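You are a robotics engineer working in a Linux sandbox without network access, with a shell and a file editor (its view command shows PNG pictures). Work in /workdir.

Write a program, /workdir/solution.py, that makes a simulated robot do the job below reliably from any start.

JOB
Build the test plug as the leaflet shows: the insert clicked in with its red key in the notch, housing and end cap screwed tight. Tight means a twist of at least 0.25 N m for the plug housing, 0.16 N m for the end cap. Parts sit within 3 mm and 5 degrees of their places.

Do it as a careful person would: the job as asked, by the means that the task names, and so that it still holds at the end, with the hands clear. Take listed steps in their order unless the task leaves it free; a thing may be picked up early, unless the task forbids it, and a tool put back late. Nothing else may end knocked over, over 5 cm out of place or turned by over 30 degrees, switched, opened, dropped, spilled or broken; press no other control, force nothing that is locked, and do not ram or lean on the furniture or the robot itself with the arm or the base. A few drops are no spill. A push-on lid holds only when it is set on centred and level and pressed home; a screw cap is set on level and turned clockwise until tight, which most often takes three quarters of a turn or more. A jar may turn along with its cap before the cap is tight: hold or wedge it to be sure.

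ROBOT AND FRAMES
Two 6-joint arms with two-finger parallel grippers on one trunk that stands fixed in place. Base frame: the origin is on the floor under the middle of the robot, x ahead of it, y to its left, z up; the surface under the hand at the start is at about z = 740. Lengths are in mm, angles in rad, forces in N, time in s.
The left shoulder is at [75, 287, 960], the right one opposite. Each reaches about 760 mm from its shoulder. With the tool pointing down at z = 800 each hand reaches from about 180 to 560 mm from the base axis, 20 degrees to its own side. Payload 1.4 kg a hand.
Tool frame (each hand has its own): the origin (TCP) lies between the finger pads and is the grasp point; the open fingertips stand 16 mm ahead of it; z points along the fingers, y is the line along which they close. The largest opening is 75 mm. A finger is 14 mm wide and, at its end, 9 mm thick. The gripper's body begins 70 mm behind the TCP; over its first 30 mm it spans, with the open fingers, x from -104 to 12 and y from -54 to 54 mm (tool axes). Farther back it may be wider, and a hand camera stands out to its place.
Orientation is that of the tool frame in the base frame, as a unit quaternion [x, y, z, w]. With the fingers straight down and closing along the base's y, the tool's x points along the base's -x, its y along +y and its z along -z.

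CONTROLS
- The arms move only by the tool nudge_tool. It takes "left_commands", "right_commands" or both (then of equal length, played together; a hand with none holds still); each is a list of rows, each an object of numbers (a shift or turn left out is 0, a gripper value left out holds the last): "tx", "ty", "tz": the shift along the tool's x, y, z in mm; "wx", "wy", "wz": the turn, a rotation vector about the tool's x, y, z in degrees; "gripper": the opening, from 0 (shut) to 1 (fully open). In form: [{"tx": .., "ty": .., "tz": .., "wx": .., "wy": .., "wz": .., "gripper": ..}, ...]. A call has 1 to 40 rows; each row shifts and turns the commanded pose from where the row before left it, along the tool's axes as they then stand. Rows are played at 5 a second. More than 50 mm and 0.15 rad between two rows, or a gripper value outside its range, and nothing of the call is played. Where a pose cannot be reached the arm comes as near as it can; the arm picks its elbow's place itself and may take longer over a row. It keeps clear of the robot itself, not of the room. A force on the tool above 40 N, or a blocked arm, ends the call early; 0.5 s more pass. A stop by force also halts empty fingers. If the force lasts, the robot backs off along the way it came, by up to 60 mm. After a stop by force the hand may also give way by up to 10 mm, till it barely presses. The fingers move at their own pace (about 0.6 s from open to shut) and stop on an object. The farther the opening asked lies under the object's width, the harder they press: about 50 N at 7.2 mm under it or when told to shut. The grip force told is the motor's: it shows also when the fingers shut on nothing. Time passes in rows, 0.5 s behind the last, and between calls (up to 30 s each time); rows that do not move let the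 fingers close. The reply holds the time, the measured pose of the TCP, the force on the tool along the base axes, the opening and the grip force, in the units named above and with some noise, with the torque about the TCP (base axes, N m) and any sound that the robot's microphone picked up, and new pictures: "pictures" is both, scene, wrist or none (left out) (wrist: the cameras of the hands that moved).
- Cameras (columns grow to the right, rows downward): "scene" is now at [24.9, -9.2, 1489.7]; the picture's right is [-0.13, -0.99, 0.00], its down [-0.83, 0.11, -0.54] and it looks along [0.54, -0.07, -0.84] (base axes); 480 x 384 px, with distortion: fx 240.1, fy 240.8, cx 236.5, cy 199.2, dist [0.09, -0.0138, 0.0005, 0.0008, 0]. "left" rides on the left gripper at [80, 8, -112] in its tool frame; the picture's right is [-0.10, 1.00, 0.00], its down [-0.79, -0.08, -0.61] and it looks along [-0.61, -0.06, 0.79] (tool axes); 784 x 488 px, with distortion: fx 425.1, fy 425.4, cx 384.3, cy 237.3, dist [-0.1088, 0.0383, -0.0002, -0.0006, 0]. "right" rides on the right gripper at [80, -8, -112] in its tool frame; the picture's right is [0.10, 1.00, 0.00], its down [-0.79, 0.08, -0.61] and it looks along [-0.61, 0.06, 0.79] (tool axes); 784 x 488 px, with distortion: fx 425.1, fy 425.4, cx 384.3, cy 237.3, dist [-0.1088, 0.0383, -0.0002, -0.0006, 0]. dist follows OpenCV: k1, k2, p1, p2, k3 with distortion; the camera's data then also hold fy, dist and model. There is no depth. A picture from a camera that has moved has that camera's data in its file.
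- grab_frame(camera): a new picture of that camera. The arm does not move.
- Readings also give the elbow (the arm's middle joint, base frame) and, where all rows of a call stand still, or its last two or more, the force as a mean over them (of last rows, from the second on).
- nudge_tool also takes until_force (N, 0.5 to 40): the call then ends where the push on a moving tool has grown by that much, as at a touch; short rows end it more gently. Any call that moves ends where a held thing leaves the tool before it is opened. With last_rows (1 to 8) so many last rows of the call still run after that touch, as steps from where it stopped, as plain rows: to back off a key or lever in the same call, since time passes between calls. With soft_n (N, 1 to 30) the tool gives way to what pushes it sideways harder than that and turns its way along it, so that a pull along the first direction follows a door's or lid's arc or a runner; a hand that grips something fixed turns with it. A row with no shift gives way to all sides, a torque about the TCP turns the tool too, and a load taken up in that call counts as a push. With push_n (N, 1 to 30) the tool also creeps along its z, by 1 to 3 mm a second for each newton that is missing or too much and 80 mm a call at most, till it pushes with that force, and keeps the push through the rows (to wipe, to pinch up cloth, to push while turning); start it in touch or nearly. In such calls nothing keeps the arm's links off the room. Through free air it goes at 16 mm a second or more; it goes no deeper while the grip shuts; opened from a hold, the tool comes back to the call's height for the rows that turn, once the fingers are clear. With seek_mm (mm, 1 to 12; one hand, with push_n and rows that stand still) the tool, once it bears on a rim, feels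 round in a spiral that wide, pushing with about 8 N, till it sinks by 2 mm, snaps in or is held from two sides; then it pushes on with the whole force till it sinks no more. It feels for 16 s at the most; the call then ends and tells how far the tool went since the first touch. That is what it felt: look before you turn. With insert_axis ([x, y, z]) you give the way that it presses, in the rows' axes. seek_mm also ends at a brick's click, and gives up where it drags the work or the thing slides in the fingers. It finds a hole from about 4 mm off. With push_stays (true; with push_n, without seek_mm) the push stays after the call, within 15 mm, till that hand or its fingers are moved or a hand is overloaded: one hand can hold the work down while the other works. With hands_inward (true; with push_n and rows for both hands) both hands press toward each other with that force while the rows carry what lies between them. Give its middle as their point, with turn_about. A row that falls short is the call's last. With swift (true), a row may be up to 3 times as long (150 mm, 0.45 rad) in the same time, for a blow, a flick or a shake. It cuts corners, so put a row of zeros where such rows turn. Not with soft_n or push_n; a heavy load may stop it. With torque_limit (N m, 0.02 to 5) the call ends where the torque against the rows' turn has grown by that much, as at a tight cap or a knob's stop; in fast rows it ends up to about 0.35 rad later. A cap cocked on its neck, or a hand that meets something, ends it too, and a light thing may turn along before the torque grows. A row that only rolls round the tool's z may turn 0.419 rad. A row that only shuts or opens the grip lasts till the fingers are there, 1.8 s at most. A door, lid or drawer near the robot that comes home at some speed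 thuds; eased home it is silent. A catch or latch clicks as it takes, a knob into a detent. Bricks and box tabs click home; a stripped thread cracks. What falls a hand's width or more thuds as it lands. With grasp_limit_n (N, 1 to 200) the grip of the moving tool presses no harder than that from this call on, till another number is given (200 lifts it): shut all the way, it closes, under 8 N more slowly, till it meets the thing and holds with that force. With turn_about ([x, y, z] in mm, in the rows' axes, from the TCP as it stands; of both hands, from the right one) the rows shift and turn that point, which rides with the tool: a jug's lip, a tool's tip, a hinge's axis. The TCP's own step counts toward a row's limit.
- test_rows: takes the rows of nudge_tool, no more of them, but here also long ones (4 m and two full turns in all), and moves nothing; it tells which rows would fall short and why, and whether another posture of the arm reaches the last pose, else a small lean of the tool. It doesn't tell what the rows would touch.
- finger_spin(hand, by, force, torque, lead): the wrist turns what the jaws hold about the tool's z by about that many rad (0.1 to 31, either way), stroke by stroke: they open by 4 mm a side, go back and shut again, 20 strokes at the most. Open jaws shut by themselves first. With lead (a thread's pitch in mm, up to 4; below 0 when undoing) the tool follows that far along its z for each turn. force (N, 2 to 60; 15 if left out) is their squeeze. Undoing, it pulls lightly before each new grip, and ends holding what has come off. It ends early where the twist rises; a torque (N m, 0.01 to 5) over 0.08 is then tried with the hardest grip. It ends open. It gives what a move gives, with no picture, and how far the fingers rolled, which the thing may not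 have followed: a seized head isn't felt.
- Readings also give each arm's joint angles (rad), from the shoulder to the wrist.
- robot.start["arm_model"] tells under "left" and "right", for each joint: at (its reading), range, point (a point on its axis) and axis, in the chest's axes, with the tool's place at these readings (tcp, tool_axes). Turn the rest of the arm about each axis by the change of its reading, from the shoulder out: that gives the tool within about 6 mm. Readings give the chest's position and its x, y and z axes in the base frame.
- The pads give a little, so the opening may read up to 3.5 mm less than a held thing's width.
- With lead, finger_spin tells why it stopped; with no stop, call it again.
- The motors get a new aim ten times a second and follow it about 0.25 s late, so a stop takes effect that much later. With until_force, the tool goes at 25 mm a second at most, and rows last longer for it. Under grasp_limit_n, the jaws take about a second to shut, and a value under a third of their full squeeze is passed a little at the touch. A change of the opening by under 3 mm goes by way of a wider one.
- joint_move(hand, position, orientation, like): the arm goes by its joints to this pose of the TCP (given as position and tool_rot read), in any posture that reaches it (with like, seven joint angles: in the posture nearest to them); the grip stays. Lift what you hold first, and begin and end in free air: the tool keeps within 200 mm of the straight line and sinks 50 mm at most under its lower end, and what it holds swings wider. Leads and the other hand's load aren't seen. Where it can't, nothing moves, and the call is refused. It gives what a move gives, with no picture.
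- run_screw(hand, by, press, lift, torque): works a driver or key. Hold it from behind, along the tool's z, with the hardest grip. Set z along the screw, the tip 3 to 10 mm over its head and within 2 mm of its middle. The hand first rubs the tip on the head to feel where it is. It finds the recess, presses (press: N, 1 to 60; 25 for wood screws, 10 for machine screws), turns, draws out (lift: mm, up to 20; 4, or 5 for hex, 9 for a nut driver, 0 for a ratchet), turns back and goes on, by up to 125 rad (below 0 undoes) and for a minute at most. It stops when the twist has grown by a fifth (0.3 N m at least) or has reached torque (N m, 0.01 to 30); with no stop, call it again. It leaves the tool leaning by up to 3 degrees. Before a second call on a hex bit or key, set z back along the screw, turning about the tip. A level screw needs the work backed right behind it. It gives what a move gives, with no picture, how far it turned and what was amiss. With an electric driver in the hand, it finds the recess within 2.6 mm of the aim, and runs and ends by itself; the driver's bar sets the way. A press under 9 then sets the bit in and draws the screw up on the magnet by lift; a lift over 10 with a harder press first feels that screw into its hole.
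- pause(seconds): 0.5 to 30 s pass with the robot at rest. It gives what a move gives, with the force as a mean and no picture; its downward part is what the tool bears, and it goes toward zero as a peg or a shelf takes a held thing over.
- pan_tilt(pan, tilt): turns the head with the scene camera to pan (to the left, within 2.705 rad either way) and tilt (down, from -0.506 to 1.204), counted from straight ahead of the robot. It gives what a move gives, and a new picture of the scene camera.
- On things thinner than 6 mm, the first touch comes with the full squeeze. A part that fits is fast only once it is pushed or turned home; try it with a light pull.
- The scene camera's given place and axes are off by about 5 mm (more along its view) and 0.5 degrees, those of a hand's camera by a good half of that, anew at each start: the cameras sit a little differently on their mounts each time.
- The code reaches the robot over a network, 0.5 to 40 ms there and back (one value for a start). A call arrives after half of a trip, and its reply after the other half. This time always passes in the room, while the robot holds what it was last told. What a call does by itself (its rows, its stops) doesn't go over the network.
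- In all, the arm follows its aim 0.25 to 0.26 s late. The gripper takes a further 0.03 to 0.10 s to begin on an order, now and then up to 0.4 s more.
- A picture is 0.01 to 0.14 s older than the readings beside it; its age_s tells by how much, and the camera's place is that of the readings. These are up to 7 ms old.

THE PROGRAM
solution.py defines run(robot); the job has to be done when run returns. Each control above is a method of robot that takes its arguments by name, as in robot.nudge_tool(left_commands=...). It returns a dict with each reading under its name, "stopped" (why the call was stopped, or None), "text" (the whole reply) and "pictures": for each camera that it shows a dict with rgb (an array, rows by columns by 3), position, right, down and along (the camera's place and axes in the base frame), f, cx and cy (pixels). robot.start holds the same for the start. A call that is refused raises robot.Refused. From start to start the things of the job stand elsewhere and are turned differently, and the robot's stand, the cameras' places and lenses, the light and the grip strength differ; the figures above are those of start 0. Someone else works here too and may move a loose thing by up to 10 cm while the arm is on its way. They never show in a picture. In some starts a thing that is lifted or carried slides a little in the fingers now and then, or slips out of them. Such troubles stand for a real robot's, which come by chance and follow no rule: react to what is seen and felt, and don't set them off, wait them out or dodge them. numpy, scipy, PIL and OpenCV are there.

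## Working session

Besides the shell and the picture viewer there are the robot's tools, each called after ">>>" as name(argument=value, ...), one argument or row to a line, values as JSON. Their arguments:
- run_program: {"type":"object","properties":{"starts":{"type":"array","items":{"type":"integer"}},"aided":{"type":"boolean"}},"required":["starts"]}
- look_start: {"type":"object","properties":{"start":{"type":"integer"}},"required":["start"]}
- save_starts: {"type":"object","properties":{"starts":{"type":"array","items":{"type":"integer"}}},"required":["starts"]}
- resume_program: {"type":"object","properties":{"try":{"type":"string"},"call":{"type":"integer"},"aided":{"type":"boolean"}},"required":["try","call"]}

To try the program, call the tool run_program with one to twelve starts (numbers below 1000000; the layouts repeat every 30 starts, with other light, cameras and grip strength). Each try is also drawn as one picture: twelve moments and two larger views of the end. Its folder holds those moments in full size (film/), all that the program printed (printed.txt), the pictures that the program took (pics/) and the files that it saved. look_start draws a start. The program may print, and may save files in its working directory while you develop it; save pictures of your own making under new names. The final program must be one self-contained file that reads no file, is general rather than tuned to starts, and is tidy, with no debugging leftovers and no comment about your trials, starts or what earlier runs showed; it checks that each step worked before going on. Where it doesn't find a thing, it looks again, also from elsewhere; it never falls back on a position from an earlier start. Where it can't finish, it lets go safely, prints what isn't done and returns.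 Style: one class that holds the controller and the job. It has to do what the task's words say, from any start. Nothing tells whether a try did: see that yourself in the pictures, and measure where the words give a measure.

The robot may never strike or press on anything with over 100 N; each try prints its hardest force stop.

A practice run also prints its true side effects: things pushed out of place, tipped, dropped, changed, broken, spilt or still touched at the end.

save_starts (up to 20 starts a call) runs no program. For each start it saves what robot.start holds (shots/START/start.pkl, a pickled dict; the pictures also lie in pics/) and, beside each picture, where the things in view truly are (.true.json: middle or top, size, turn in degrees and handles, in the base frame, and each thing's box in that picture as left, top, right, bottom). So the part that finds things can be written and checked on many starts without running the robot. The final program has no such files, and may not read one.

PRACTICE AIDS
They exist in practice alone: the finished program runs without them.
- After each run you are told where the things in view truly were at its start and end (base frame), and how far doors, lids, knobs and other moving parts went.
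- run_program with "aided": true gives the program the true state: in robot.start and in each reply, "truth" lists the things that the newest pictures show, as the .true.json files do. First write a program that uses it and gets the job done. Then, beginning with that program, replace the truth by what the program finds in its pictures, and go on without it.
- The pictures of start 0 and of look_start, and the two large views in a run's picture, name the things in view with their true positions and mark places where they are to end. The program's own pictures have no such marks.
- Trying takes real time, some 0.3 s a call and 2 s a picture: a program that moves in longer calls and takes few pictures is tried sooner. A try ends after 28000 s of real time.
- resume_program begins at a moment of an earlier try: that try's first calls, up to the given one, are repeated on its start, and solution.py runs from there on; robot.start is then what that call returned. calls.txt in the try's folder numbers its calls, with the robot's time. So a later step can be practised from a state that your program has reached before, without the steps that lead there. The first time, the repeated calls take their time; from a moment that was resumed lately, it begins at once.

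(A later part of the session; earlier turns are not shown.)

```bash
cd /workdir; sed -n 1,420p dev/ctl.py
```

```text
import itertools
from room import *

HANDS = ("left", "right")
MOUNTS = {"left": frame((79.92, 7.87, -112.06), (-0.496, -0.5474, 1.6015)),
          "right": frame((80.08, -7.96, -111.48), (-0.5335, -0.4835, 1.4155))}
FOLDED = np.array([-1.0, -0.25, 1.75, 1.25, 1.57, 0.0])
SLOP = np.array([0.012, 0.018, 0.028, 0.02, 0.016, 0.016])
PLATFORM = block(frame(), 165, 430, 0, 900)
WIDE = 75.0
PITCH = 1.5


# For each part, in the leaflet's order. Heights are those of its foot: grip is measured from there, the others in the
# fixture's frame. It is lined up at the gate to within play, may catch at snag, and has gone on when it is at rest.
PARTS = {
    "ring": SimpleNamespace(grip=2.5, gate=78.0, play=0.9, snag=72.0, rest=65.5, score=0.42, torque=0),
    "insert": SimpleNamespace(grip=33.0, gate=78.0, play=0.7, snag=72.4, rest=57.5, score=0.45, torque=0),
    "sleeve": SimpleNamespace(grip=13.0, gate=102.0, play=0.45, snag=92.8, rest=87.7, score=0.63, torque=0),
    "housing": SimpleNamespace(grip=24.0, gate=114.0, play=0.9, snag=72.4, rest=69.4, score=0.63, torque=0.5),
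    "cap": SimpleNamespace(grip=12.0, gate=130.0, play=0.8, snag=125.1, rest=118.0, score=0.5, torque=0.4),
}


def grasps(name, extra=0.0):
    """Tool poses in a part's frame, by azimuth and tilt, that hold it across its axis."""
    return frame((PARTS[name].grip + extra) * UP) @ pointing(AZIMUTHS[:, None], TILTS) @ frame((0, 0, -10))


def width_of(name):
    return 2 * SIZES[name][0]


def upright(pose):
    """The pose turned by the shortest way till its z points up."""
    lean = np.cross(pose[:3, 2], UP)
    return frame(pose[:3, 3], unit(lean) * np.arccos(np.clip(pose[2, 2], -1, 1))) @ frame(rotvec=turn_of(pose))


def eased(length, ramp):
    """Marks from 0 to length, at most 1 apart, that gather speed and slow down again over so many steps."""
    for count in itertools.count(1):
        steps = np.minimum(np.minimum(np.arange(count), np.arange(count)[::-1]) + 1, ramp) / ramp
        if steps.sum() >= length:
            return np.r_[0, np.cumsum(steps)] * length / steps.sum()


def cheapest(cost):
    return np.unravel_index(np.argmin(cost), cost.shape)


class PlugBuilder:
    """Builds the test plug. Steps that go wrong raise RuntimeError, and are then tried again from a new look."""

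    def __init__(self, robot):
        self.robot, self.reading = robot, robot.start
        chest = frame_of_axes(self.reading["chest position"], self.reading["chest axes"])
        self.arms = {hand: make_arm(self.reading["arm_model"][hand], chest) for hand in HANDS}
        for hand, arm in self.arms.items():
            arm.mount = find_mount(make_view(self.reading["pictures"][hand]), MOUNTS[hand], self.opening(hand))
            arm.sightings, arm.slack, arm.acquainted = [], np.eye(4), False
        self.bench = None
        self.built, self.loose, self.known, self.shunned = {}, {}, {}, {}
        self.hand, self.held, self.astray, self.clicked = HANDS[0], None, None, False
        self.random, self.setbacks = np.random.default_rng(0), 0

    # Moving

    def opening(self, hand):
        return self.reading[hand + "_gripper_width"]

    def joints(self, hand):
        """The arm's true joint angles, from the finer reading of the tool's pose."""
        arm, scale = self.arms[hand], np.array([1, 1, 1, 100, 100, 100])
        read = frame(self.reading[hand + "_position"], Rotation.from_quat(self.reading[hand + "_tool_rot"]).as_rotvec())
        joints = np.array(self.reading[hand + "_joint angles"])[arm.used]
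        tools, _, motion = chain(arm, joints[None])
        motion = motion[0] * scale
        return joints + arm.errors + np.linalg.solve(motion @ motion.T + 400 * np.eye(6),
                                                     motion @ (gap_between(tools[0], read) * scale))

    def tool(self, hand):
        arm = self.arms[hand]
        return chain(arm, self.joints(hand)[None])[0][0] @ arm.slack

    def send(self, hand, rows, **options):
        for first in range(0, len(rows), 40):
            self.reading = self.robot.nudge_tool(**{hand + "_commands": rows[first:first + 40]}, **options)
            self.clicked |= "snap" in self.reading["text"]
            if self.held and self.opening(hand) < width_of(self.held.name) - 7:
                name, self.held = self.held.name, None
                raise RuntimeError(f"the {name} slipped out of the fingers")
            if "out of reach" in self.reading["text"]:
                raise RuntimeError(f"the {hand} arm fell short")
            if self.reading["stopped"]:
                if "torque_limit" in options and "torque" in self.reading["stopped"]:
                    return
                raise RuntimeError(f"the {hand} arm was stopped: {self.reading['stopped']}")

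    def follow(self, hand, path, pace=40.0, opening=None, rest=0, **options):
        """Moves through a list of true joint angles, by at most pace (mm) in a row."""
        arm, path = self.arms[hand], np.vstack([self.joints(hand), path])
        fine = np.vstack([np.linspace(a, b, 8, endpoint=False) for a, b in zip(path, path[1:])] + [path[-1]])
        poses = chain(arm, fine)[0]
        gaps = gap_between(poses[:-1], poses[1:])
        length = np.r_[0, np.cumsum(np.maximum(np.linalg.norm(gaps[:, :3], axis=1) / pace,
                                               np.linalg.norm(gaps[:, 3:], axis=1) / 0.135) + 1e-9)]
        marks = eased(length[-1], 3 if pace > 15 else 1)
        poses = chain(arm, np.stack([np.interp(marks, length, angles) for angles in (fine - arm.errors).T], axis=1))[0]
        steps = inverse(poses[:-1]) @ poses[1:]
        rows = [dict(zip(("tx", "ty", "tz", "wx", "wy", "wz"), row.tolist()))
                for row in np.hstack([steps[:, :3, 3], np.degrees(turn_of(steps))])]
        if opening is not None:
            rows[0]["gripper"] = min(opening / WIDE, 1.0)
        self.send(hand, rows + [{}] * rest, **options)

    def line(self, hand, goal, start=None):
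        """Joint angles along the straight way to a pose, as far as the arm can follow it, and whether it can."""
        arm, seed = self.arms[hand], self.joints(hand) if start is None else start
        here = chain(arm, seed[None])[0][0]
        gap = gap_between(here, goal)
        shares = np.linspace(0, 1, 2 + int(max(np.linalg.norm(gap[:3]) / 15, np.linalg.norm(gap[3:]) / 0.1)))[1:, None]
        poses = frame(here[:3, 3] + shares * gap[:3], shares * gap[3:]) @ frame(rotvec=turn_of(here))
        path, reached = solve(arm, poses, seed, 0.01)
        return path, reached.all()

    def glide(self, hand, goal, pace=20.0, gain=1.0, **options):
        """Moves straight toward a pose, by a share (gain) of the way."""
        here = self.tool(hand)
        gap = gain * gap_between(here, goal)
        goal = frame(here[:3, 3] + gap[:3], gap[3:]) @ frame(rotvec=turn_of(here))
        path, reached = self.line(hand, goal @ inverse(self.arms[hand].slack))
        if not reached:
            raise RuntimeError(f"the {hand} arm does not reach")
        self.follow(hand, path, pace, **options)

    def settle(self, hand, goal, tolerance=1.3, tries=4):
        """Makes up for what the soft joints have left of the way to a pose."""
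        for _ in range(tries):
            if np.linalg.norm(gap_between(self.tool(hand), goal) * (1, 1, 0.8, 40, 40, 40)) < tolerance:
                return
            self.glide(hand, goal, 8, 0.8)

    def lift(self, hand, height, pace=15.0):
        self.follow(hand, self.line(hand, raised(self.tool(hand) @ inverse(self.arms[hand].slack), height))[0], pace)

    def grip(self, hand, opening):
        self.send(hand, [{"gripper": min(opening / WIDE, 1.0)}, {}])

    def top(self):
        return max([RIM] + [z + SIZES[name][1] for name, z in self.built.items()])

    def obstacles(self, without=None):
        """What stands on the bench. The fixture counts as high as it is built, unless the hand is to work on it."""
        bench = self.bench
        things = [PLATFORM, block(bench.leaflet @ frame(rotvec=(0, -SHEET_LEAN, 0)) @ frame((-55, 0, 0)), 59, 216, -60, 303),
                  block(bench.fixture, 31, 37, 0, BLOCK + 1), block(bench.fixture, 41, 30, 0, 27)]
        things += [block(bench.board @ frame((0, side * 740, 0)), 500, 300, 0, 120) for side in (-1, 1)]
        if without != "plug":
            things += [block(bench.fixture, 0, 0, 0, min(self.top(), top), radius) for radius, top in ((22, 98), (18, 140))]
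        for name, pose in self.loose.items():
            if name != without:
                sure = pose is self.known.get(name)
                radius, height = SIZES["housing" if name == "sleeve" and not sure else name]
                doubt = 1 if sure else 6
                things.append(block(pose, 0, 0, -doubt, height + doubt, radius + doubt))
        return things

    def ground(self):
        """The bench, the fixture's plate and its bolts, the peg board and the rails across its middle."""
        board, ring = self.bench.board, self.known.get("ring")
        rails = board if ring is None or ring[2, 3] < TABLE + 12 else frame((ring[:3, 3] - board[:3, 3]) * (1, 1, 0)) @ board
        return [block(frame(), 2000, 2000, 0, TABLE), block(board, BOARD[0], BOARD[1], -50, BOARD[2]),
                block(rails, 31, 15, 0, RAILS + 3), block(self.bench.fixture, 52, 67, -50, PLATE + 2)
                ] + [block(self.bench.fixture @ frame(bolt), 0, 0, 0, 16, 9) for bolt in grid_of((-38, 38), (-53, 53), [0])]

    def room(self, hand, joints, balls, obstacles):
        """For rows of joint angles: how far the hand (or other balls) and the forearm stay from the obstacles."""
        poses, places, _ = chain(self.arms[hand], joints)
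        forearm = places[:, 3:4] + np.array([0, 0.25, 0.5, 0.75])[:, None] * (places[:, 2:3] - places[:, 3:4])
        points = np.float32(np.concatenate([apply(poses, balls[:, :3]), forearm], axis=1))
        return (clearance(points, obstacles) - np.r_[balls[:, 3], [52] * 4]).min(axis=1)

    def travel(self, hand, goal, opening=None):
        """Goes to joint angles by the lowest way that keeps clear of everything."""
        arm, start = self.arms[hand], self.joints(hand)
        balls = hand_balls(max(self.opening(hand), opening or 0))
        if self.held:
            balls = np.vstack([balls, np.pad(hull_of(self.held.name, self.held.pose)[::3], ((0, 0), (0, 1)))])
        obstacles = self.obstacles() + [block(frame(), 2000, 2000, 0, TABLE + 55)]
        ends, ways = chain(arm, np.array([start, goal]))[0], []
        for fold in (0, 0.3, 0.6, 1):
            for height in TABLE + np.array([90, 115, 140, 165, 190, 220, 260]):
                up, down = (self.line(hand, raised(pose, max(height - pose[2, 3], 0)), joints)[0]
                            for pose, joints in zip(ends, (start, goal)))
                over = np.linspace(up[-1], down[-1], 31)
                over[:, 1:] += (FOLDED[1:] - over[:, 1:]) * fold * np.minimum(1, 4 * np.sin(np.linspace(0, np.pi, 31)) / np.pi)[:, None]
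                ways.append((self.room(hand, over, balls, obstacles).min(), np.vstack([up, over, down[::-1], goal])))
                if ways[-1][0] > 15:
                    break
            if ways[-1][0] > 15:
                break
        gap, way = max(ways, key=lambda way: way[0])
        if gap < 0:
            raise RuntimeError(f"there is no clear way for the {hand} arm")
        arm.slack = np.eye(4)
        self.follow(hand, way, opening=opening, rest=2)

    def travel_to(self, hand, pose, opening=None):
        joints, reached = solve(self.arms[hand], pose[None], margin=0.02)
        if not reached[0]:
            raise RuntimeError(f"the {hand} arm does not reach")
        self.travel(hand, joints[0], opening)

    def park(self, hand):
        """Folds the arm away to its side, out of the head camera's view."""
        joints = self.joints(hand)
        if np.abs(joints - FOLDED).max() < 0.2:
            return
        if self.bench is None:
            self.follow(hand, [np.r_[joints[0], FOLDED[1:]], FOLDED])
        else:
            self.travel(hand, FOLDED)

    def engage(self, hand):
        """Clears the other arm away and gets this one ready for work."""
        self.park(HANDS[hand == HANDS[0]])
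        self.hand = hand
        if not self.arms[hand].acquainted:
            self.acquaint(hand)

    def strain(self, poses, opening, obstacles, lift=30):
        """A cost for each hand and tool pose: infinite where the arm cannot work there, higher where room is short."""
        flat, balls = poses.reshape(-1, 4, 4), hand_balls(opening)
        cost = np.full((len(HANDS), len(flat)), np.inf)
        for row, (hand, arm) in zip(cost, self.arms.items()):
            outward = flat[:, :3, 3] - arm.points[0]
            index = np.flatnonzero((np.linalg.norm(outward, axis=1) < 780) & (flat[:, 2, 2] < -0.56))
            joints, reached = solve(arm, flat[index], margin=0.1)
            index, joints = index[reached], joints[reached]
            if len(index):
                spare = [solve(arm, frame(further * unit(outward[index] * (1, 1, 0)) + lift * UP) @ flat[index], joints, 0.04)[1]
                         for further in (3, 18)]
                gap, height = (self.room(hand, joints, balls, some) for some in (obstacles, self.ground()))
                tight = np.minimum(joints - arm.low - arm.errors, arm.high + arm.errors - joints).min(axis=1)
                row[index] = np.where(spare[0] & (gap > 0) & (height > -3), 3 * ~spare[1] + 6 * share(gap, 14, 0) ** 2
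                                      + 4 * share(height, 4, -3) + share(tight, 0.3, 0.1), np.inf)
        cost += self.random.uniform(0, min(self.setbacks, 3), cost.shape)
        return cost.reshape((len(HANDS),) + poses.shape[:-2])

    # Looking

    def look(self, hand):
        arm = self.arms[hand]
        view = make_view(self.robot.grab_frame(camera=hand)["pictures"][hand])
        view.pose = self.tool(hand) @ arm.mount
        hide_gripper(view, arm.mount, self.opening(hand))
        return view

    def look_from_head(self):
        for hand in (self.hand,) + HANDS:
            self.park(hand)
        view = make_view(self.robot.grab_frame(camera="scene")["pictures"]["scene"])
        view.pose[:3, 3] += self.bench.shift if self.bench else 0
        return view

    def find_bench(self):
        """Finds the peg board, the fixture, the leaflet and the bench's edge, turning the head if need be."""
        for pan in (None, 0.0, -0.5, 0.5, -0.25, 0.25):
            if pan is not None:
                self.robot.pan_tilt(pan=pan, tilt=1.0)
            view = self.look_from_head()
            board, board_rating = find_board(view)
            fixture, fixture_rating = find_fixture(view, board @ frame((190, 0, FOOT)), (130, 260, np.pi), (8, 8, 0.13))
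            leaflet, leaflet_rating = find_leaflet(view, board)
            if board_rating > 0.7 and fixture_rating > 0.72 and leaflet_rating > 0.2:
                self.bench = SimpleNamespace(board=board, fixture=fixture, leaflet=leaflet, shift=np.zeros(3),
                                             brink=find_brink(view, board, fixture)[0], first=fixture)
                return
        raise RuntimeError("the fixture and its peg board were not found")

    def note_spots(self, view):
        """Takes the places of the loose parts from a picture; a known pose is kept where it agrees."""
        hide_scenery(view, self.bench.fixture, self.bench.leaflet, self.top())
        names = [name for name in PARTS if name not in self.built]
        for name, (pose, rating) in find_spots(view, self.bench, names, self.shunned, self.known).items():
            if name in self.known and np.linalg.norm((middle_of(name, self.known[name]) - pose[:3, 3])[:2]) < 30:
                self.loose[name] = self.known[name]
            elif rating > 0.06:
                self.loose[name] = pose

    def viewpoints(self, target, distance, used):
        """Tool poses from which a hand's camera sees a point, and a cost for each hand and pose, higher near used ones."""
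        tilts = np.radians([0, 12, 25, 38])[:, None]
        sight = apply(MOUNTS["left"], distance * unit([0, -0.12, 1])) * (1, 0, 1)
        poses = frame(target) @ pointing(AZIMUTHS, tilts) @ frame(-sight)
        eyes = (poses @ MOUNTS["left"])[..., None, :3, 3]
        hidden = clearance(np.float32(target + np.linspace(0.3, 0.9, 9)[:, None] * (eyes - target)), self.obstacles())
        cost = self.strain(poses, WIDE, [(pose, half + 8, radius) for pose, half, radius in self.obstacles()], 0)
        for pose in used:
            cost += 5 * share(np.linalg.norm(turn_of(poses @ inverse(pose)), axis=-1), 1.3, 0)
        return poses, cost + 3 * tilts + 4 * share(hidden.min(axis=-1), 20, 0)

    def view_place(self, target, distance, used=()):
        """A picture of a point, from the hand that gets to it best."""
        poses, cost = self.viewpoints(target, distance, used)
        cost[HANDS.index(self.hand)] -= 1
        if np.isinf(cost.min()):
            return None
        best = cheapest(cost)
        self.engage(HANDS[best[0]])
        self.travel_to(self.hand, poses[best[1:]], WIDE)
        return self.look(self.hand)

    def sight_fixture(self, hand, view, wide=False):
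        """Fits the fixture in a hand's picture, and so learns where the hand truly is."""
        arm, guess = self.arms[hand], self.bench.fixture

        def outline(eye):
            return fixture_outline(eye, self.built)

        if wide:
            guess = find_fixture(view, guess, (55, 55, 0.2), (4, 4, 0.05))[0]
        fits = [snap(view, outline, guess @ frame(rotvec=turn * UP), 9, (15, 15, 15, 0.08, 0.08, 0.08), RIM, 1 + wide)
                for turn in ((0, np.pi) if wide else (0,))]
        best = max(fits, key=lambda result: result.score)
        self.trace("fixture", view, best, outline)
        if best.score < 0.5 or best.share < 0.2:
            return False
        if best is not fits[0]:
            self.bench.fixture = self.bench.fixture @ frame(rotvec=np.pi * UP)
            self.bench.first = self.bench.first @ frame(rotvec=np.pi * UP)
        seen, joints = inverse(best.pose) @ self.tool(hand), self.joints(hand) - arm.errors
        if best.share > 0.6 and all(np.abs(joints - earlier).max() > 0.25 for earlier, _ in arm.sightings):
            arm.sightings.append((joints, seen))
            self.calibrate()
        arm.slack = inverse(chain(arm, self.joints(hand)[None])[0][0]) @ self.bench.fixture @ seen
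        view.pose = self.tool(hand) @ arm.mount
        return True

    def calibrate(self):
        """Finds the errors of the joints' readings and the fixture's place that agree best with all sightings."""
        bench = self.bench

        def misfit(values):
            fixture = frame(values[12:15]) @ bench.first @ frame(rotvec=values[15] * UP)
            gaps = [gap_between(chain(arm, np.array([joints for joints, _ in arm.sightings]) + errors)[0],
                                fixture @ np.array([seen for _, seen in arm.sightings])) / (1.2, 1.2, 1.2, 0.006, 0.006, 0.006)
                    for arm, errors in zip(self.arms.values(), (values[:6], values[6:12])) if arm.sightings]
            return np.r_[np.vstack(gaps).ravel(), values / np.r_[[0.02, 0.02, 0.02, 0.04, 0.04, 0.04] * 2, 8, 8, 1, 0.03]]

        values = least_squares(misfit, np.zeros(16), loss="soft_l1", f_scale=2, x_scale="jac").x
        for arm, errors in zip(self.arms.values(), (values[:6], values[6:12])):
            arm.errors = errors
        move = frame(np.r_[values[12:14], 0] - bench.shift)
        bench.board, bench.leaflet, bench.brink = move @ bench.board, move @ bench.leaflet, move @ bench.brink
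        for pose in {id(pose): pose for pose in [*self.loose.values(), *self.known.values()]}.values():
            pose[:] = move @ pose
        bench.fixture = frame(values[12:15]) @ bench.first @ frame(rotvec=values[15] * UP)
        bench.shift = np.r_[values[12:14], 0]

    def acquaint(self, hand):
        """Looks at the fixture from several sides, till the errors of this arm are known."""
        arm, visited = self.arms[hand], []
        while len(arm.sightings) < 3 and len(visited) < 6:
            poses, cost = self.viewpoints(apply(self.bench.fixture, (0, 0, BLOCK)), 250 + 25 * (len(visited) // 3), visited)
            cost = cost[HANDS.index(hand)]
            if np.isinf(cost.min()):
                break
            visited.append(poses[cheapest(cost)])
            self.travel_to(hand, visited[-1], WIDE)
            self.sight_fixture(hand, self.look(hand), wide=True)
        arm.acquainted = True

    def support(self, name, place):
        """The height of what a part at this place rests on."""
        x, y = np.abs(apply(inverse(self.bench.board), place)[:2])
        if name == "ring" and x < 25 and y < 18:
            return TABLE + RAILS
        return TABLE + BOARD[2] * (x < BOARD[0] and y < BOARD[1])

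    def examine(self, name):
        """Looks closely at the place where a part is thought to be, and notes what is there."""
        kinds = [kind for kind in (("housing", "sleeve") if name in ("housing", "sleeve") else (name,)) if kind not in self.built]
        spot, kind = middle_of(name, self.loose[name]), None
        place, used = spot.copy(), []
        for _ in range(2):
            place[2] = self.support(name, place)
            view = self.view_place(place + 15 * UP, 215, used)
            if view is None:
                break
            fits = {kind: recognise(view, kind, place + (1 if place[2] == TABLE else -1) * UP, 42) for kind in kinds}
            self.trace("examine " + name, view, fits)
            best = max(fits, key=lambda kind: fits[kind].merit - PARTS[kind].score)
            if fits[best].merit > PARTS[best].score:
                kind = best
            if kind or fits[best].merit < PARTS[best].score - 0.12:
                break
            place, used = (place + middle_of(best, fits[best].pose)) / 2, [self.tool(self.hand)]
        if kind != name:
            self.shunned.setdefault(name, []).append(spot)
            if self.known.get(name) is self.loose.pop(name):
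                del self.known[name]
            elif name in self.known:
                self.loose[name] = self.known[name]
        if kind:
            pose = fits[kind].pose
            level = pose[2, 2] > np.cos(0.07)
            pose = upright(pose) if level else pose
            floor = self.support(kind, middle_of(kind, pose)) if level or abs(pose[2, 2]) < 0.05 else TABLE + 1
            self.loose[kind] = self.known[kind] = raised(pose, floor - hull_of(kind, pose)[:, 2].min())
        return kind == name

    def search_from_hands(self, name):
        """Looks over the bench from nearby, for a part that the head camera does not show."""
        for x, y in ((150, 130), (150, -130), (30, 220), (30, -220), (-40, 80), (-40, -80), (220, 0), (70, 0)):
            view = self.view_place(apply(self.bench.board, (x, y, 0)), 300)
            if view is not None:
                pose, rating = find_spots(view, self.bench, [name], self.shunned, {})[name]
                if rating > 0.25:
```

```bash
cd /workdir; sed -n 420,840p dev/ctl.py
```

```text
                if rating > 0.25:
                    self.loose[name] = pose
                    if self.examine(name):
                        return True
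        return False

    def locate(self, name):
        """Finds a part. The two grey parts are told apart first, since the tall one must not be overlooked."""
        for _ in range(5):
            self.note_spots(self.look_from_head())
            doubtful = [other for other in ("housing", "sleeve")
                        if other != name and other in self.loose and self.loose[other] is not self.known.get(other)]
            if all([self.examine(other) for other in doubtful if self.loose[other] is not self.known.get(other)]):
                if name not in self.loose:
                    break
                if self.examine(name):
                    return
        if not (name in self.loose and self.examine(name) or self.search_from_hands(name)):
            self.shunned.pop(name, None)
            raise RuntimeError(f"the {name} was not found")

    # Fetching

    def mating_cost(self, name):
        """For each hand and grasp, the cost of setting the part on with it."""
        part = PARTS[name]
        cost = self.strain(self.bench.fixture @ frame(part.rest * UP) @ grasps(name), width_of(name) + 14,
                           self.obstacles("plug"), part.gate + 12 - part.rest)
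        cost += np.where((TILTS > -0.3) & (TILTS < 0.55), 6 * np.abs(TILTS), np.inf)
        if name == "insert":
            return cost + 2 * share(np.cos(AZIMUTHS), -0.7, 0.3)[:, None]
        return np.broadcast_to(cost.min(axis=1, keepdims=True), cost.shape)

    def free_spots(self, name):
        """Clear places on the bench round the fixture, the nearest first and well apart."""
        fixture, steps = self.bench.fixture[:3, 3], np.arange(-240, 241, 15.0)
        places = grid_of(steps, steps, [0]) + (*fixture[:2], TABLE)
        gap = clearance(np.float32(places + 3 * UP), self.obstacles(name) + self.ground()[1:])
        places = places[(gap > 30 + SIZES[name][0]) & (apply(inverse(self.bench.brink), places)[:, 0] < -60)]
        spots = []
        for place in places[np.argsort(np.linalg.norm(places - fixture, axis=1))]:
            if all(np.linalg.norm(place - other) > 70 for other in spots):
                spots.append(place)
        return spots[:10]

    def plan(self, name):
        """Chooses hand and grasp. If no grasp serves for setting the part on, it also tells where to put it down first."""
        pose, opening, obstacles = self.known[name], width_of(name) + 16, self.obstacles(name)
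        holds = grasps(name, 3.0 * (name == "ring" and pose[2, 3] < TABLE + 12))
        poses = pose @ holds
        take = self.strain(poses, opening, obstacles, 15) + 8 * np.abs(poses[..., 2, 1]) + 4 * (1 + poses[..., 2, 2])
        mate = self.mating_cost(name)
        best = cheapest(take + mate)
        plans = [((take + mate)[best], best, None)]
        if plans[0][0] > 9 or np.isinf(plans[0][0]):
            plans += self.detours(name, take, mate)
        cost, (hand, azimuth, tilt), put = min(plans, key=lambda plan: plan[0])
        self.trace("plan", None, (name, cost, HANDS[hand], np.degrees(AZIMUTHS[azimuth]), np.degrees(TILTS[tilt]), put))
        if np.isinf(cost):
            raise RuntimeError(f"neither hand can get at the {name}")
        return HANDS[hand], poses[azimuth, tilt], put

    def detours(self, name, take, mate):
        """Plans that stand the part on a free spot or, failing that, lay it there so that it can be stood up next."""
        opening, obstacles, plans = width_of(name) + 16, self.obstacles(name), []
        holds, turns = grasps(name, 3.0 * (name == "ring")), range(len(AZIMUTHS))
        for spot in self.free_spots(name):
            poses = frame(spot) @ holds
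            stand = self.strain(poses, opening, obstacles, 15)
            for turn in turns:
                then = 7 + (np.roll(stand, -turn, axis=1) + mate).min()
                for slop in range(-2, 3):
                    cost = take + np.roll(stand, (-turn, -slop), axis=(1, 2)) + 1.5 * abs(slop) + then
                    best = cheapest(cost)
                    plans.append((cost[best], best, np.roll(poses, (-turn, -slop), axis=(0, 1))[best[1:]]))
        if np.isfinite([plan[0] for plan in plans]).any() or name == "ring":
            return plans
        for spot in self.free_spots(name)[:6]:
            for lying in resting_poses(name)[2][::3]:
                poses = frame(spot) @ lying @ holds[::len(AZIMUTHS) // 2]
                lie = self.strain(poses, opening, obstacles, 15)
                then = 20 + lie[..., np.abs(TILTS) < 0.95].min()
                for side in (0, 1):
                    for slop in range(-2, 3):
                        cost = take + np.roll(lie[:, side, None], -slop, axis=2) + 1.5 * abs(slop) + then
                        best = cheapest(cost)
                        plans.append((cost[best], best, np.roll(poses[side], -slop, axis=0)[best[2]]))
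        return plans

    def pick(self, hand, name, goal):
        """Takes a part with the tool at about this pose, making sure on the way that it is still there."""
        pose = self.known[name].copy()
        self.travel_to(hand, raised(goal, 12) @ frame((0, 0, -35)), width_of(name) + 16)
        for span, back in ((18, 22), (5, 0), (4, 0)):
            view = self.look(hand)
            result = refit(view, name, pose, span, 0.5 * span + 1, 3, 0.04)
            self.trace("pick " + name, view, {name: result})
            if result.merit < PARTS[name].score - 0.1:
                raise RuntimeError(f"the {name} is no longer where it was seen")
            move = frame(apply(result.pose, PARTS[name].grip * UP) - apply(pose, PARTS[name].grip * UP))
            pose, goal = move @ pose, move @ goal
            if span > 4:
                self.glide(hand, goal @ frame((0, 0, -back)), 10)
        self.settle(hand, goal)
        held = inverse(self.tool(hand)) @ pose
        self.grip(hand, 0)
        if abs(self.opening(hand) + 1.5 - width_of(name)) > 3.5:
            raise RuntimeError(f"the fingers missed the {name}")
        self.held = SimpleNamespace(name=name, pose=frame((0, -apply(held, PARTS[name].grip * UP)[1], 0)) @ held, score=1.0)
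        for notes in (self.loose, self.known, self.shunned):
            notes.pop(name, None)
        self.lift(hand, 25, 8)

    def release(self, hand):
        name, self.held = self.held.name, None
        self.grip(hand, width_of(name) + 14)

    def put_down(self, hand, goal):
        """Sets the held part down on the bench, with the tool turned as at this pose and over it."""
        name = self.held.name
        self.travel_to(hand, raised(goal, 25))
        self.sight_held(hand, self.look(hand))
        goal = raised(goal, TABLE - 1 - hull_of(name, goal @ self.held.pose)[:, 2].min())
        self.glide(hand, goal, 5)
        self.settle(hand, goal, 1.5, 2)
        self.loose[name] = self.tool(hand) @ self.held.pose
        self.release(hand)
        self.glide(hand, raised(self.tool(hand), 10) @ frame((0, 0, -35)), 10)

    def fetch(self, name):
        """Gets a part into a hand that can set it on."""
        self.locate(name)
        for _ in range(4):
            hand, goal, put = self.plan(name)
            if not self.arms[hand].acquainted:
                self.engage(hand)
                hand, goal, put = self.plan(name)
            self.engage(hand)
            self.pick(hand, name, goal)
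            if put is None:
                return
            self.put_down(hand, put)
            if not self.examine(name):
                self.locate(name)
        raise RuntimeError(f"the {name} could not be brought to the fixture")

    # Building

    def sight_held(self, hand, view):
        """Fits the held part in a picture, and hides it there. A poorer fit than before starts a wider search."""
        held, tool = self.held, self.tool(hand)
        result = refit(view, held.name, tool @ held.pose, 2, 1.5, 1.5, 0.03, self.bench.fixture)
        if result.merit < held.score - 0.12:
            wide = refit(view, held.name, tool @ held.pose, 10, 5, 6, 0.15, self.bench.fixture)
            result = wide if wide.merit > result.merit + 0.04 else result
        self.trace("held", view, {held.name: result})
        if result.merit > 0.4:
            held.pose, held.score = inverse(tool) @ result.pose, result.merit
        hide(view, hull_of(held.name, inverse(view.pose) @ tool @ held.pose), 3)

    def measure(self, hand):
        """The held part's pose in the fixture's frame, from a new picture."""
        view = self.look(hand)
        self.sight_held(hand, view)
        if not self.sight_fixture(hand, view):
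            raise RuntimeError("the fixture does not show in the hand's picture")
        pose = inverse(self.bench.fixture) @ self.tool(hand) @ self.held.pose
        self.trace("measure", None, pose)
        return pose

    def swoop(self, hand, pose, senses=None):
        """Brings the held part to a pose in the fixture's frame from above.

        The joints stick, so each comes in the sense in which it will turn next, as the part goes on down, and in the
        same sense every time. Returns these senses.
        """
        arm = self.arms[hand]
        goal = self.bench.fixture @ pose @ inverse(self.held.pose) @ inverse(arm.slack)
        (above, there), reached = solve(arm, raised(goal, [10, 0]), self.joints(hand), 0.01)
        if not reached.all():
            raise RuntimeError(f"the {hand} arm does not reach")
        senses = np.where(there > above, 1, -1) if senses is None else senses
        back = there - senses * np.maximum(senses * (there - above), SLOP)
        self.follow(hand, [back, above, there], 5, rest=1)
        return senses

    def set_on(self, hand):
        """Lowers the held part into its place. Where it catches, it is lifted and lined up anew."""
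        name, part = self.held.name, PARTS[self.held.name]
        spins = [0] if name == "insert" else AZIMUTHS
        poses = self.bench.fixture @ frame(part.rest * UP, np.outer(spins, UP)) @ inverse(self.held.pose)
        cost = self.strain(poses, width_of(name) + 14, self.obstacles("plug"), part.gate + 12 - part.rest)[HANDS.index(hand)]
        if np.isinf(cost.min()):
            raise RuntimeError(f"the {name} does not sit right in the fingers")
        cost = cost + 0.3 * sum(np.minimum(np.roll(cost, step), 2) for step in (-1, 1, 2, 3))
        self.travel_to(hand, raised(poses[cost.argmin()], part.gate + 12 - part.rest))
        pose, aim, senses = self.measure(hand), np.zeros(2), None
        beyond = 1.0 if name == "ring" else 4.0
        for attempt in range(10):
            place = np.r_[aim + self.random.normal(0, 0.1 * max(attempt - 1, 0), 2), part.gate]
            for _ in range(5):
                goal = frame(place) if name == "insert" else frame(place - pose[:3, 3]) @ upright(pose)
                senses = self.swoop(hand, goal, senses)
                pose = self.measure(hand)
                gap = gap_between(pose, goal)
                if np.hypot(*gap[:2]) < part.play and abs(gap[2]) < 3 and np.hypot(*gap[3:5]) < 0.03 and (
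                        name != "insert" or abs(gap[5]) < 0.025):
                    break
            if np.hypot(*gap[:2]) > 2.5:
                continue
            start, stroke = pose, pose[2, 3] - part.rest + beyond
            self.lift(hand, -stroke, 4)
            pose = self.measure(hand)
            if pose[2, 3] < (part.rest + part.snag) / 2 + 0.5:
                return beyond
            drift = pose[:2, 3] - start[:2, 3]
            aim += (-np.clip(drift, -2, 2) - aim) / (1 + 0.5 * attempt)
            self.lift(hand, stroke + 10, 5)
            pose = self.measure(hand)
        raise RuntimeError(f"the {name} would not go on")

    def click_in(self, hand):
        """Presses the insert home, twisting it to and fro while its key rests on the rim. Returns the extra stroke."""
        pressed = 0.0
        for twist in np.radians([0, 4, -8, 12, -16, 20, -24, 28, -32, 36]):
            if twist:
                self.swing(hand, twist, pace=2)
            self.lift(hand, -7 * (pressed < 10), 3)
            pressed += 7 * (pressed < 10)
            if self.clicked or self.measure(hand)[2, 3] < 54:
                break
        else:
            raise RuntimeError("the insert's key did not find the notch")
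        while not self.clicked and pressed < 45:
            self.lift(hand, -5, 3)
            pressed += 5
        if not self.clicked:
            raise RuntimeError("the insert did not click in")
        return pressed

    def swing(self, hand, angle, sink=0.0, pace=40.0, **options):
        """Turns the tool about the plug's axis, sinking by so much a turn. Returns the angle that it was sent."""
        arm, fixture = self.arms[hand], self.bench.fixture
        angles = np.linspace(0, angle, 2 + int(abs(angle) / 0.1))[1:, None]
        poses = fixture @ frame(angles * sink / (2 * np.pi) * UP, angles * UP) @ inverse(fixture) @ self.tool(hand)
        joints = self.joints(hand)
        roll = np.sign(chain(arm, joints[None])[2][0, 5, 5]) * np.eye(6)[5]
        path, reached = solve(arm, poses @ inverse(arm.slack), joints + angles * roll, 0.03)
        count = np.cumprod(reached).sum()
        if count:
            self.follow(hand, path[:count], pace, **options)
        return angles[count - 1, 0] if count else 0.0

    def choose_stroke(self, name):
        """The hand, the first grasp and the angle of the longest clockwise stroke round a screwed part."""
        holds = grasps(name, 1.0)[:, :7]
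        cost = self.strain(self.bench.fixture @ frame(self.built[name] * UP) @ holds, width_of(name) + 16, self.obstacles("plug"), 5)
        steps = np.cumprod([np.roll(cost < 4 + min(self.setbacks, 3), step, axis=1) for step in range(16)], axis=0).sum(axis=0)
        merit = np.where(steps > 2, steps - 10 * TILTS[:7], -np.inf)
        merit[HANDS.index(self.hand)] += 1.5
        best = cheapest(-merit)
        self.trace("stroke", None, (HANDS[best[0]], best, steps[best]))
        if np.isinf(merit[best]):
            raise RuntimeError(f"neither hand can turn the {name}")
        return HANDS[best[0]], holds[best[1:]], (steps[best] - 1) * AZIMUTHS[1]

    def turn(self, hand, name, stroke):
        """Turns the gripped part clockwise by a stroke at most. Returns the angle, and whether the part is tight."""
        start, torque = self.tool(hand), PARTS[name].torque

        def turned():
            return (0.5 - turn_of(upright(self.tool(hand) @ inverse(start)))[2]) % (2 * np.pi) - 0.5

        while stroke - turned() > 0.12:
            if not self.swing(hand, turned() - stroke, PITCH, torque_limit=0.25) or not self.reading["stopped"]:
                break
            for _ in range(8):
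                if not self.swing(hand, -0.045, rest=3):
                    return turned(), False
                self.trace("torque", None, (np.degrees(turned()), self.reading[hand + "_moment"]))
                if self.reading[hand + "_moment"][2] > torque:
                    return turned(), True
        return turned(), False

    def screw(self, name):
        """Screws a part down, stroke by stroke, till it is tight."""
        hand, hold, stroke = self.choose_stroke(name)
        self.engage(hand)
        opening = width_of(name) + 16
        self.travel_to(hand, self.bench.fixture @ frame((self.built[name] + SIZES[name][1] - PARTS[name].grip + 15) * UP) @ hold, opening)
        self.sight_fixture(hand, self.look(hand))
        total = 0.0
        while total < 7 * 2 * np.pi:
            goal = self.bench.fixture @ frame(self.built[name] * UP) @ hold
            self.glide(hand, goal, 10)
            self.settle(hand, goal, 1.8, 3)
            self.grip(hand, 0)
            if abs(self.opening(hand) + 1.5 - width_of(name)) > 3.5:
                raise RuntimeError(f"the fingers missed the {name} on the fixture")
            angle, tight = self.turn(hand, name, stroke)
            self.trace("turned", None, (np.degrees(angle), np.degrees(total + angle), self.reading[hand + "_moment"]))
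            self.grip(hand, opening)
            if tight:
                self.built[name] = SEATS[name]
                return
            total += max(angle, 0.3)
            self.built[name] = max(SEATS[name], self.built[name] - angle * PITCH / (2 * np.pi))
            self.swing(hand, angle)
        raise RuntimeError(f"the {name} did not come tight")

    def sight_built(self, view, name, height):
        """The pose of a part on the fixture, in the fixture's frame, if a hand's picture shows it near this height."""
        pose = self.bench.fixture @ frame(height * UP)
        rest = SimpleNamespace(**{**vars(view), "hidden": view.hidden.copy()})
        hide(rest, hull_of(name, inverse(view.pose) @ pose), 3)
        if not self.sight_fixture(self.hand, rest):
            return None
        view.pose, pose = rest.pose, self.bench.fixture @ frame(height * UP)
        for span, shift, rise, lean in ((3, 1, 3, 0.04), (10, 3, 8, 0.25)):
            result = refit(view, name, pose, span, shift, rise, lean, self.bench.fixture)
            self.trace("inspect", view, {name: result})
            if result.merit > PARTS[name].score - 0.06:
                self.trace("measure", None, inverse(self.bench.fixture) @ result.pose)
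                return inverse(self.bench.fixture) @ result.pose
        return None

    def inspect(self, name):
        """Withdraws from the fixture and makes sure that the part sits where it should."""
        height = self.built[name]
        self.lift(self.hand, max(SIZES[name][1] - PARTS[name].grip, 0) + 25)
        view, used = self.look(self.hand), []
        for _ in range(3):
            del self.built[name]
            pose = None if view is None else self.sight_built(view, name, height)
            self.built[name] = height
            if pose is not None and np.linalg.norm(pose[:3, 3] - height * UP) < 2.2 and pose[2, 2] > np.cos(0.07):
                return
            used.append(self.tool(self.hand))
            view = self.view_place(apply(self.bench.fixture, height * UP), 200, used) if len(used) < 3 else None
        if pose is not None and PARTS[name].torque and pose[2, 3] < PARTS[name].rest + 1.5:
            self.built[name] = pose[2, 3]
        elif name != "insert" and (pose is not None or height != SEATS[name] or not PARTS[name].torque):
            del self.built[name]
            self.astray = None if pose is None else self.bench.fixture @ pose
        elif pose is None:
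            return
        raise RuntimeError(f"the {name} does not sit where it should")

    def retake(self, name):
        """Takes up a part that has caught on the fixture."""
        self.known[name], poses, self.astray = self.astray, self.astray @ grasps(name), None
        cost = self.strain(poses, width_of(name) + 16, self.obstacles("plug")) + self.mating_cost(name)
        if np.isinf(cost.min()):
            raise RuntimeError(f"neither hand can get at the {name}")
        best = cheapest(cost)
        self.engage(HANDS[best[0]])
        self.pick(self.hand, name, poses[best[1:]])

    def install(self, name):
        if name not in self.built:
            self.fetch(name) if self.astray is None else self.retake(name)
            hand, self.clicked = self.hand, False
            pressed = self.set_on(hand)
            if name == "insert":
                pressed += self.click_in(hand)
            self.built[name] = PARTS[name].rest if PARTS[name].torque else SEATS[name]
            self.held = None
            self.lift(hand, 0.7 * pressed)
            self.grip(hand, width_of(name) + 14)
            self.inspect(name)
        if PARTS[name].torque:
            self.screw(name)
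            self.inspect(name)

    def recover(self):
        """Gets back to empty hands in free air."""
        hand = self.hand
        if self.held:
            self.lift(hand, 50)
            name = self.held.name
            poses = frame(self.free_spots(name))[:, None] @ frame(rotvec=np.outer(AZIMUTHS, UP))
            poses = poses @ inverse(self.held.pose)
            cost = self.strain(poses, width_of(name) + 16, self.obstacles(), 25)[HANDS.index(hand)]
            if np.isinf(cost.min()):
                raise RuntimeError(f"there is no place to put the {name} down")
            self.put_down(hand, poses[cheapest(cost)])
        else:
            self.grip(hand, np.clip(self.opening(hand) + 12, 45, WIDE))
            self.lift(hand, 45)

    def attempt(self, step, tries):
        """Runs a step till it works, recovering in between. Returns the last trouble, or None."""
        for self.setbacks in range(tries):
            try:
                if self.setbacks or self.held:
                    self.recover()
                step()
                return None
            except (RuntimeError, self.robot.Refused) as error:
                trouble = str(error)
                self.trace("ERROR", None, trouble)
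        return trouble

    def build(self):
        trouble, todo = self.attempt(self.find_bench, 2), list(PARTS)
        while todo and not trouble:
            trouble = self.attempt(lambda: self.install(todo[0]), 7)
            todo = todo[not trouble:]
        if self.attempt(lambda: self.park(self.hand), 3) and self.held:
            self.release(self.hand)
        if trouble:
            print(f"Not done: {', '.join(todo)} ({trouble}).")

    def trace(self, *args):
        pass
```

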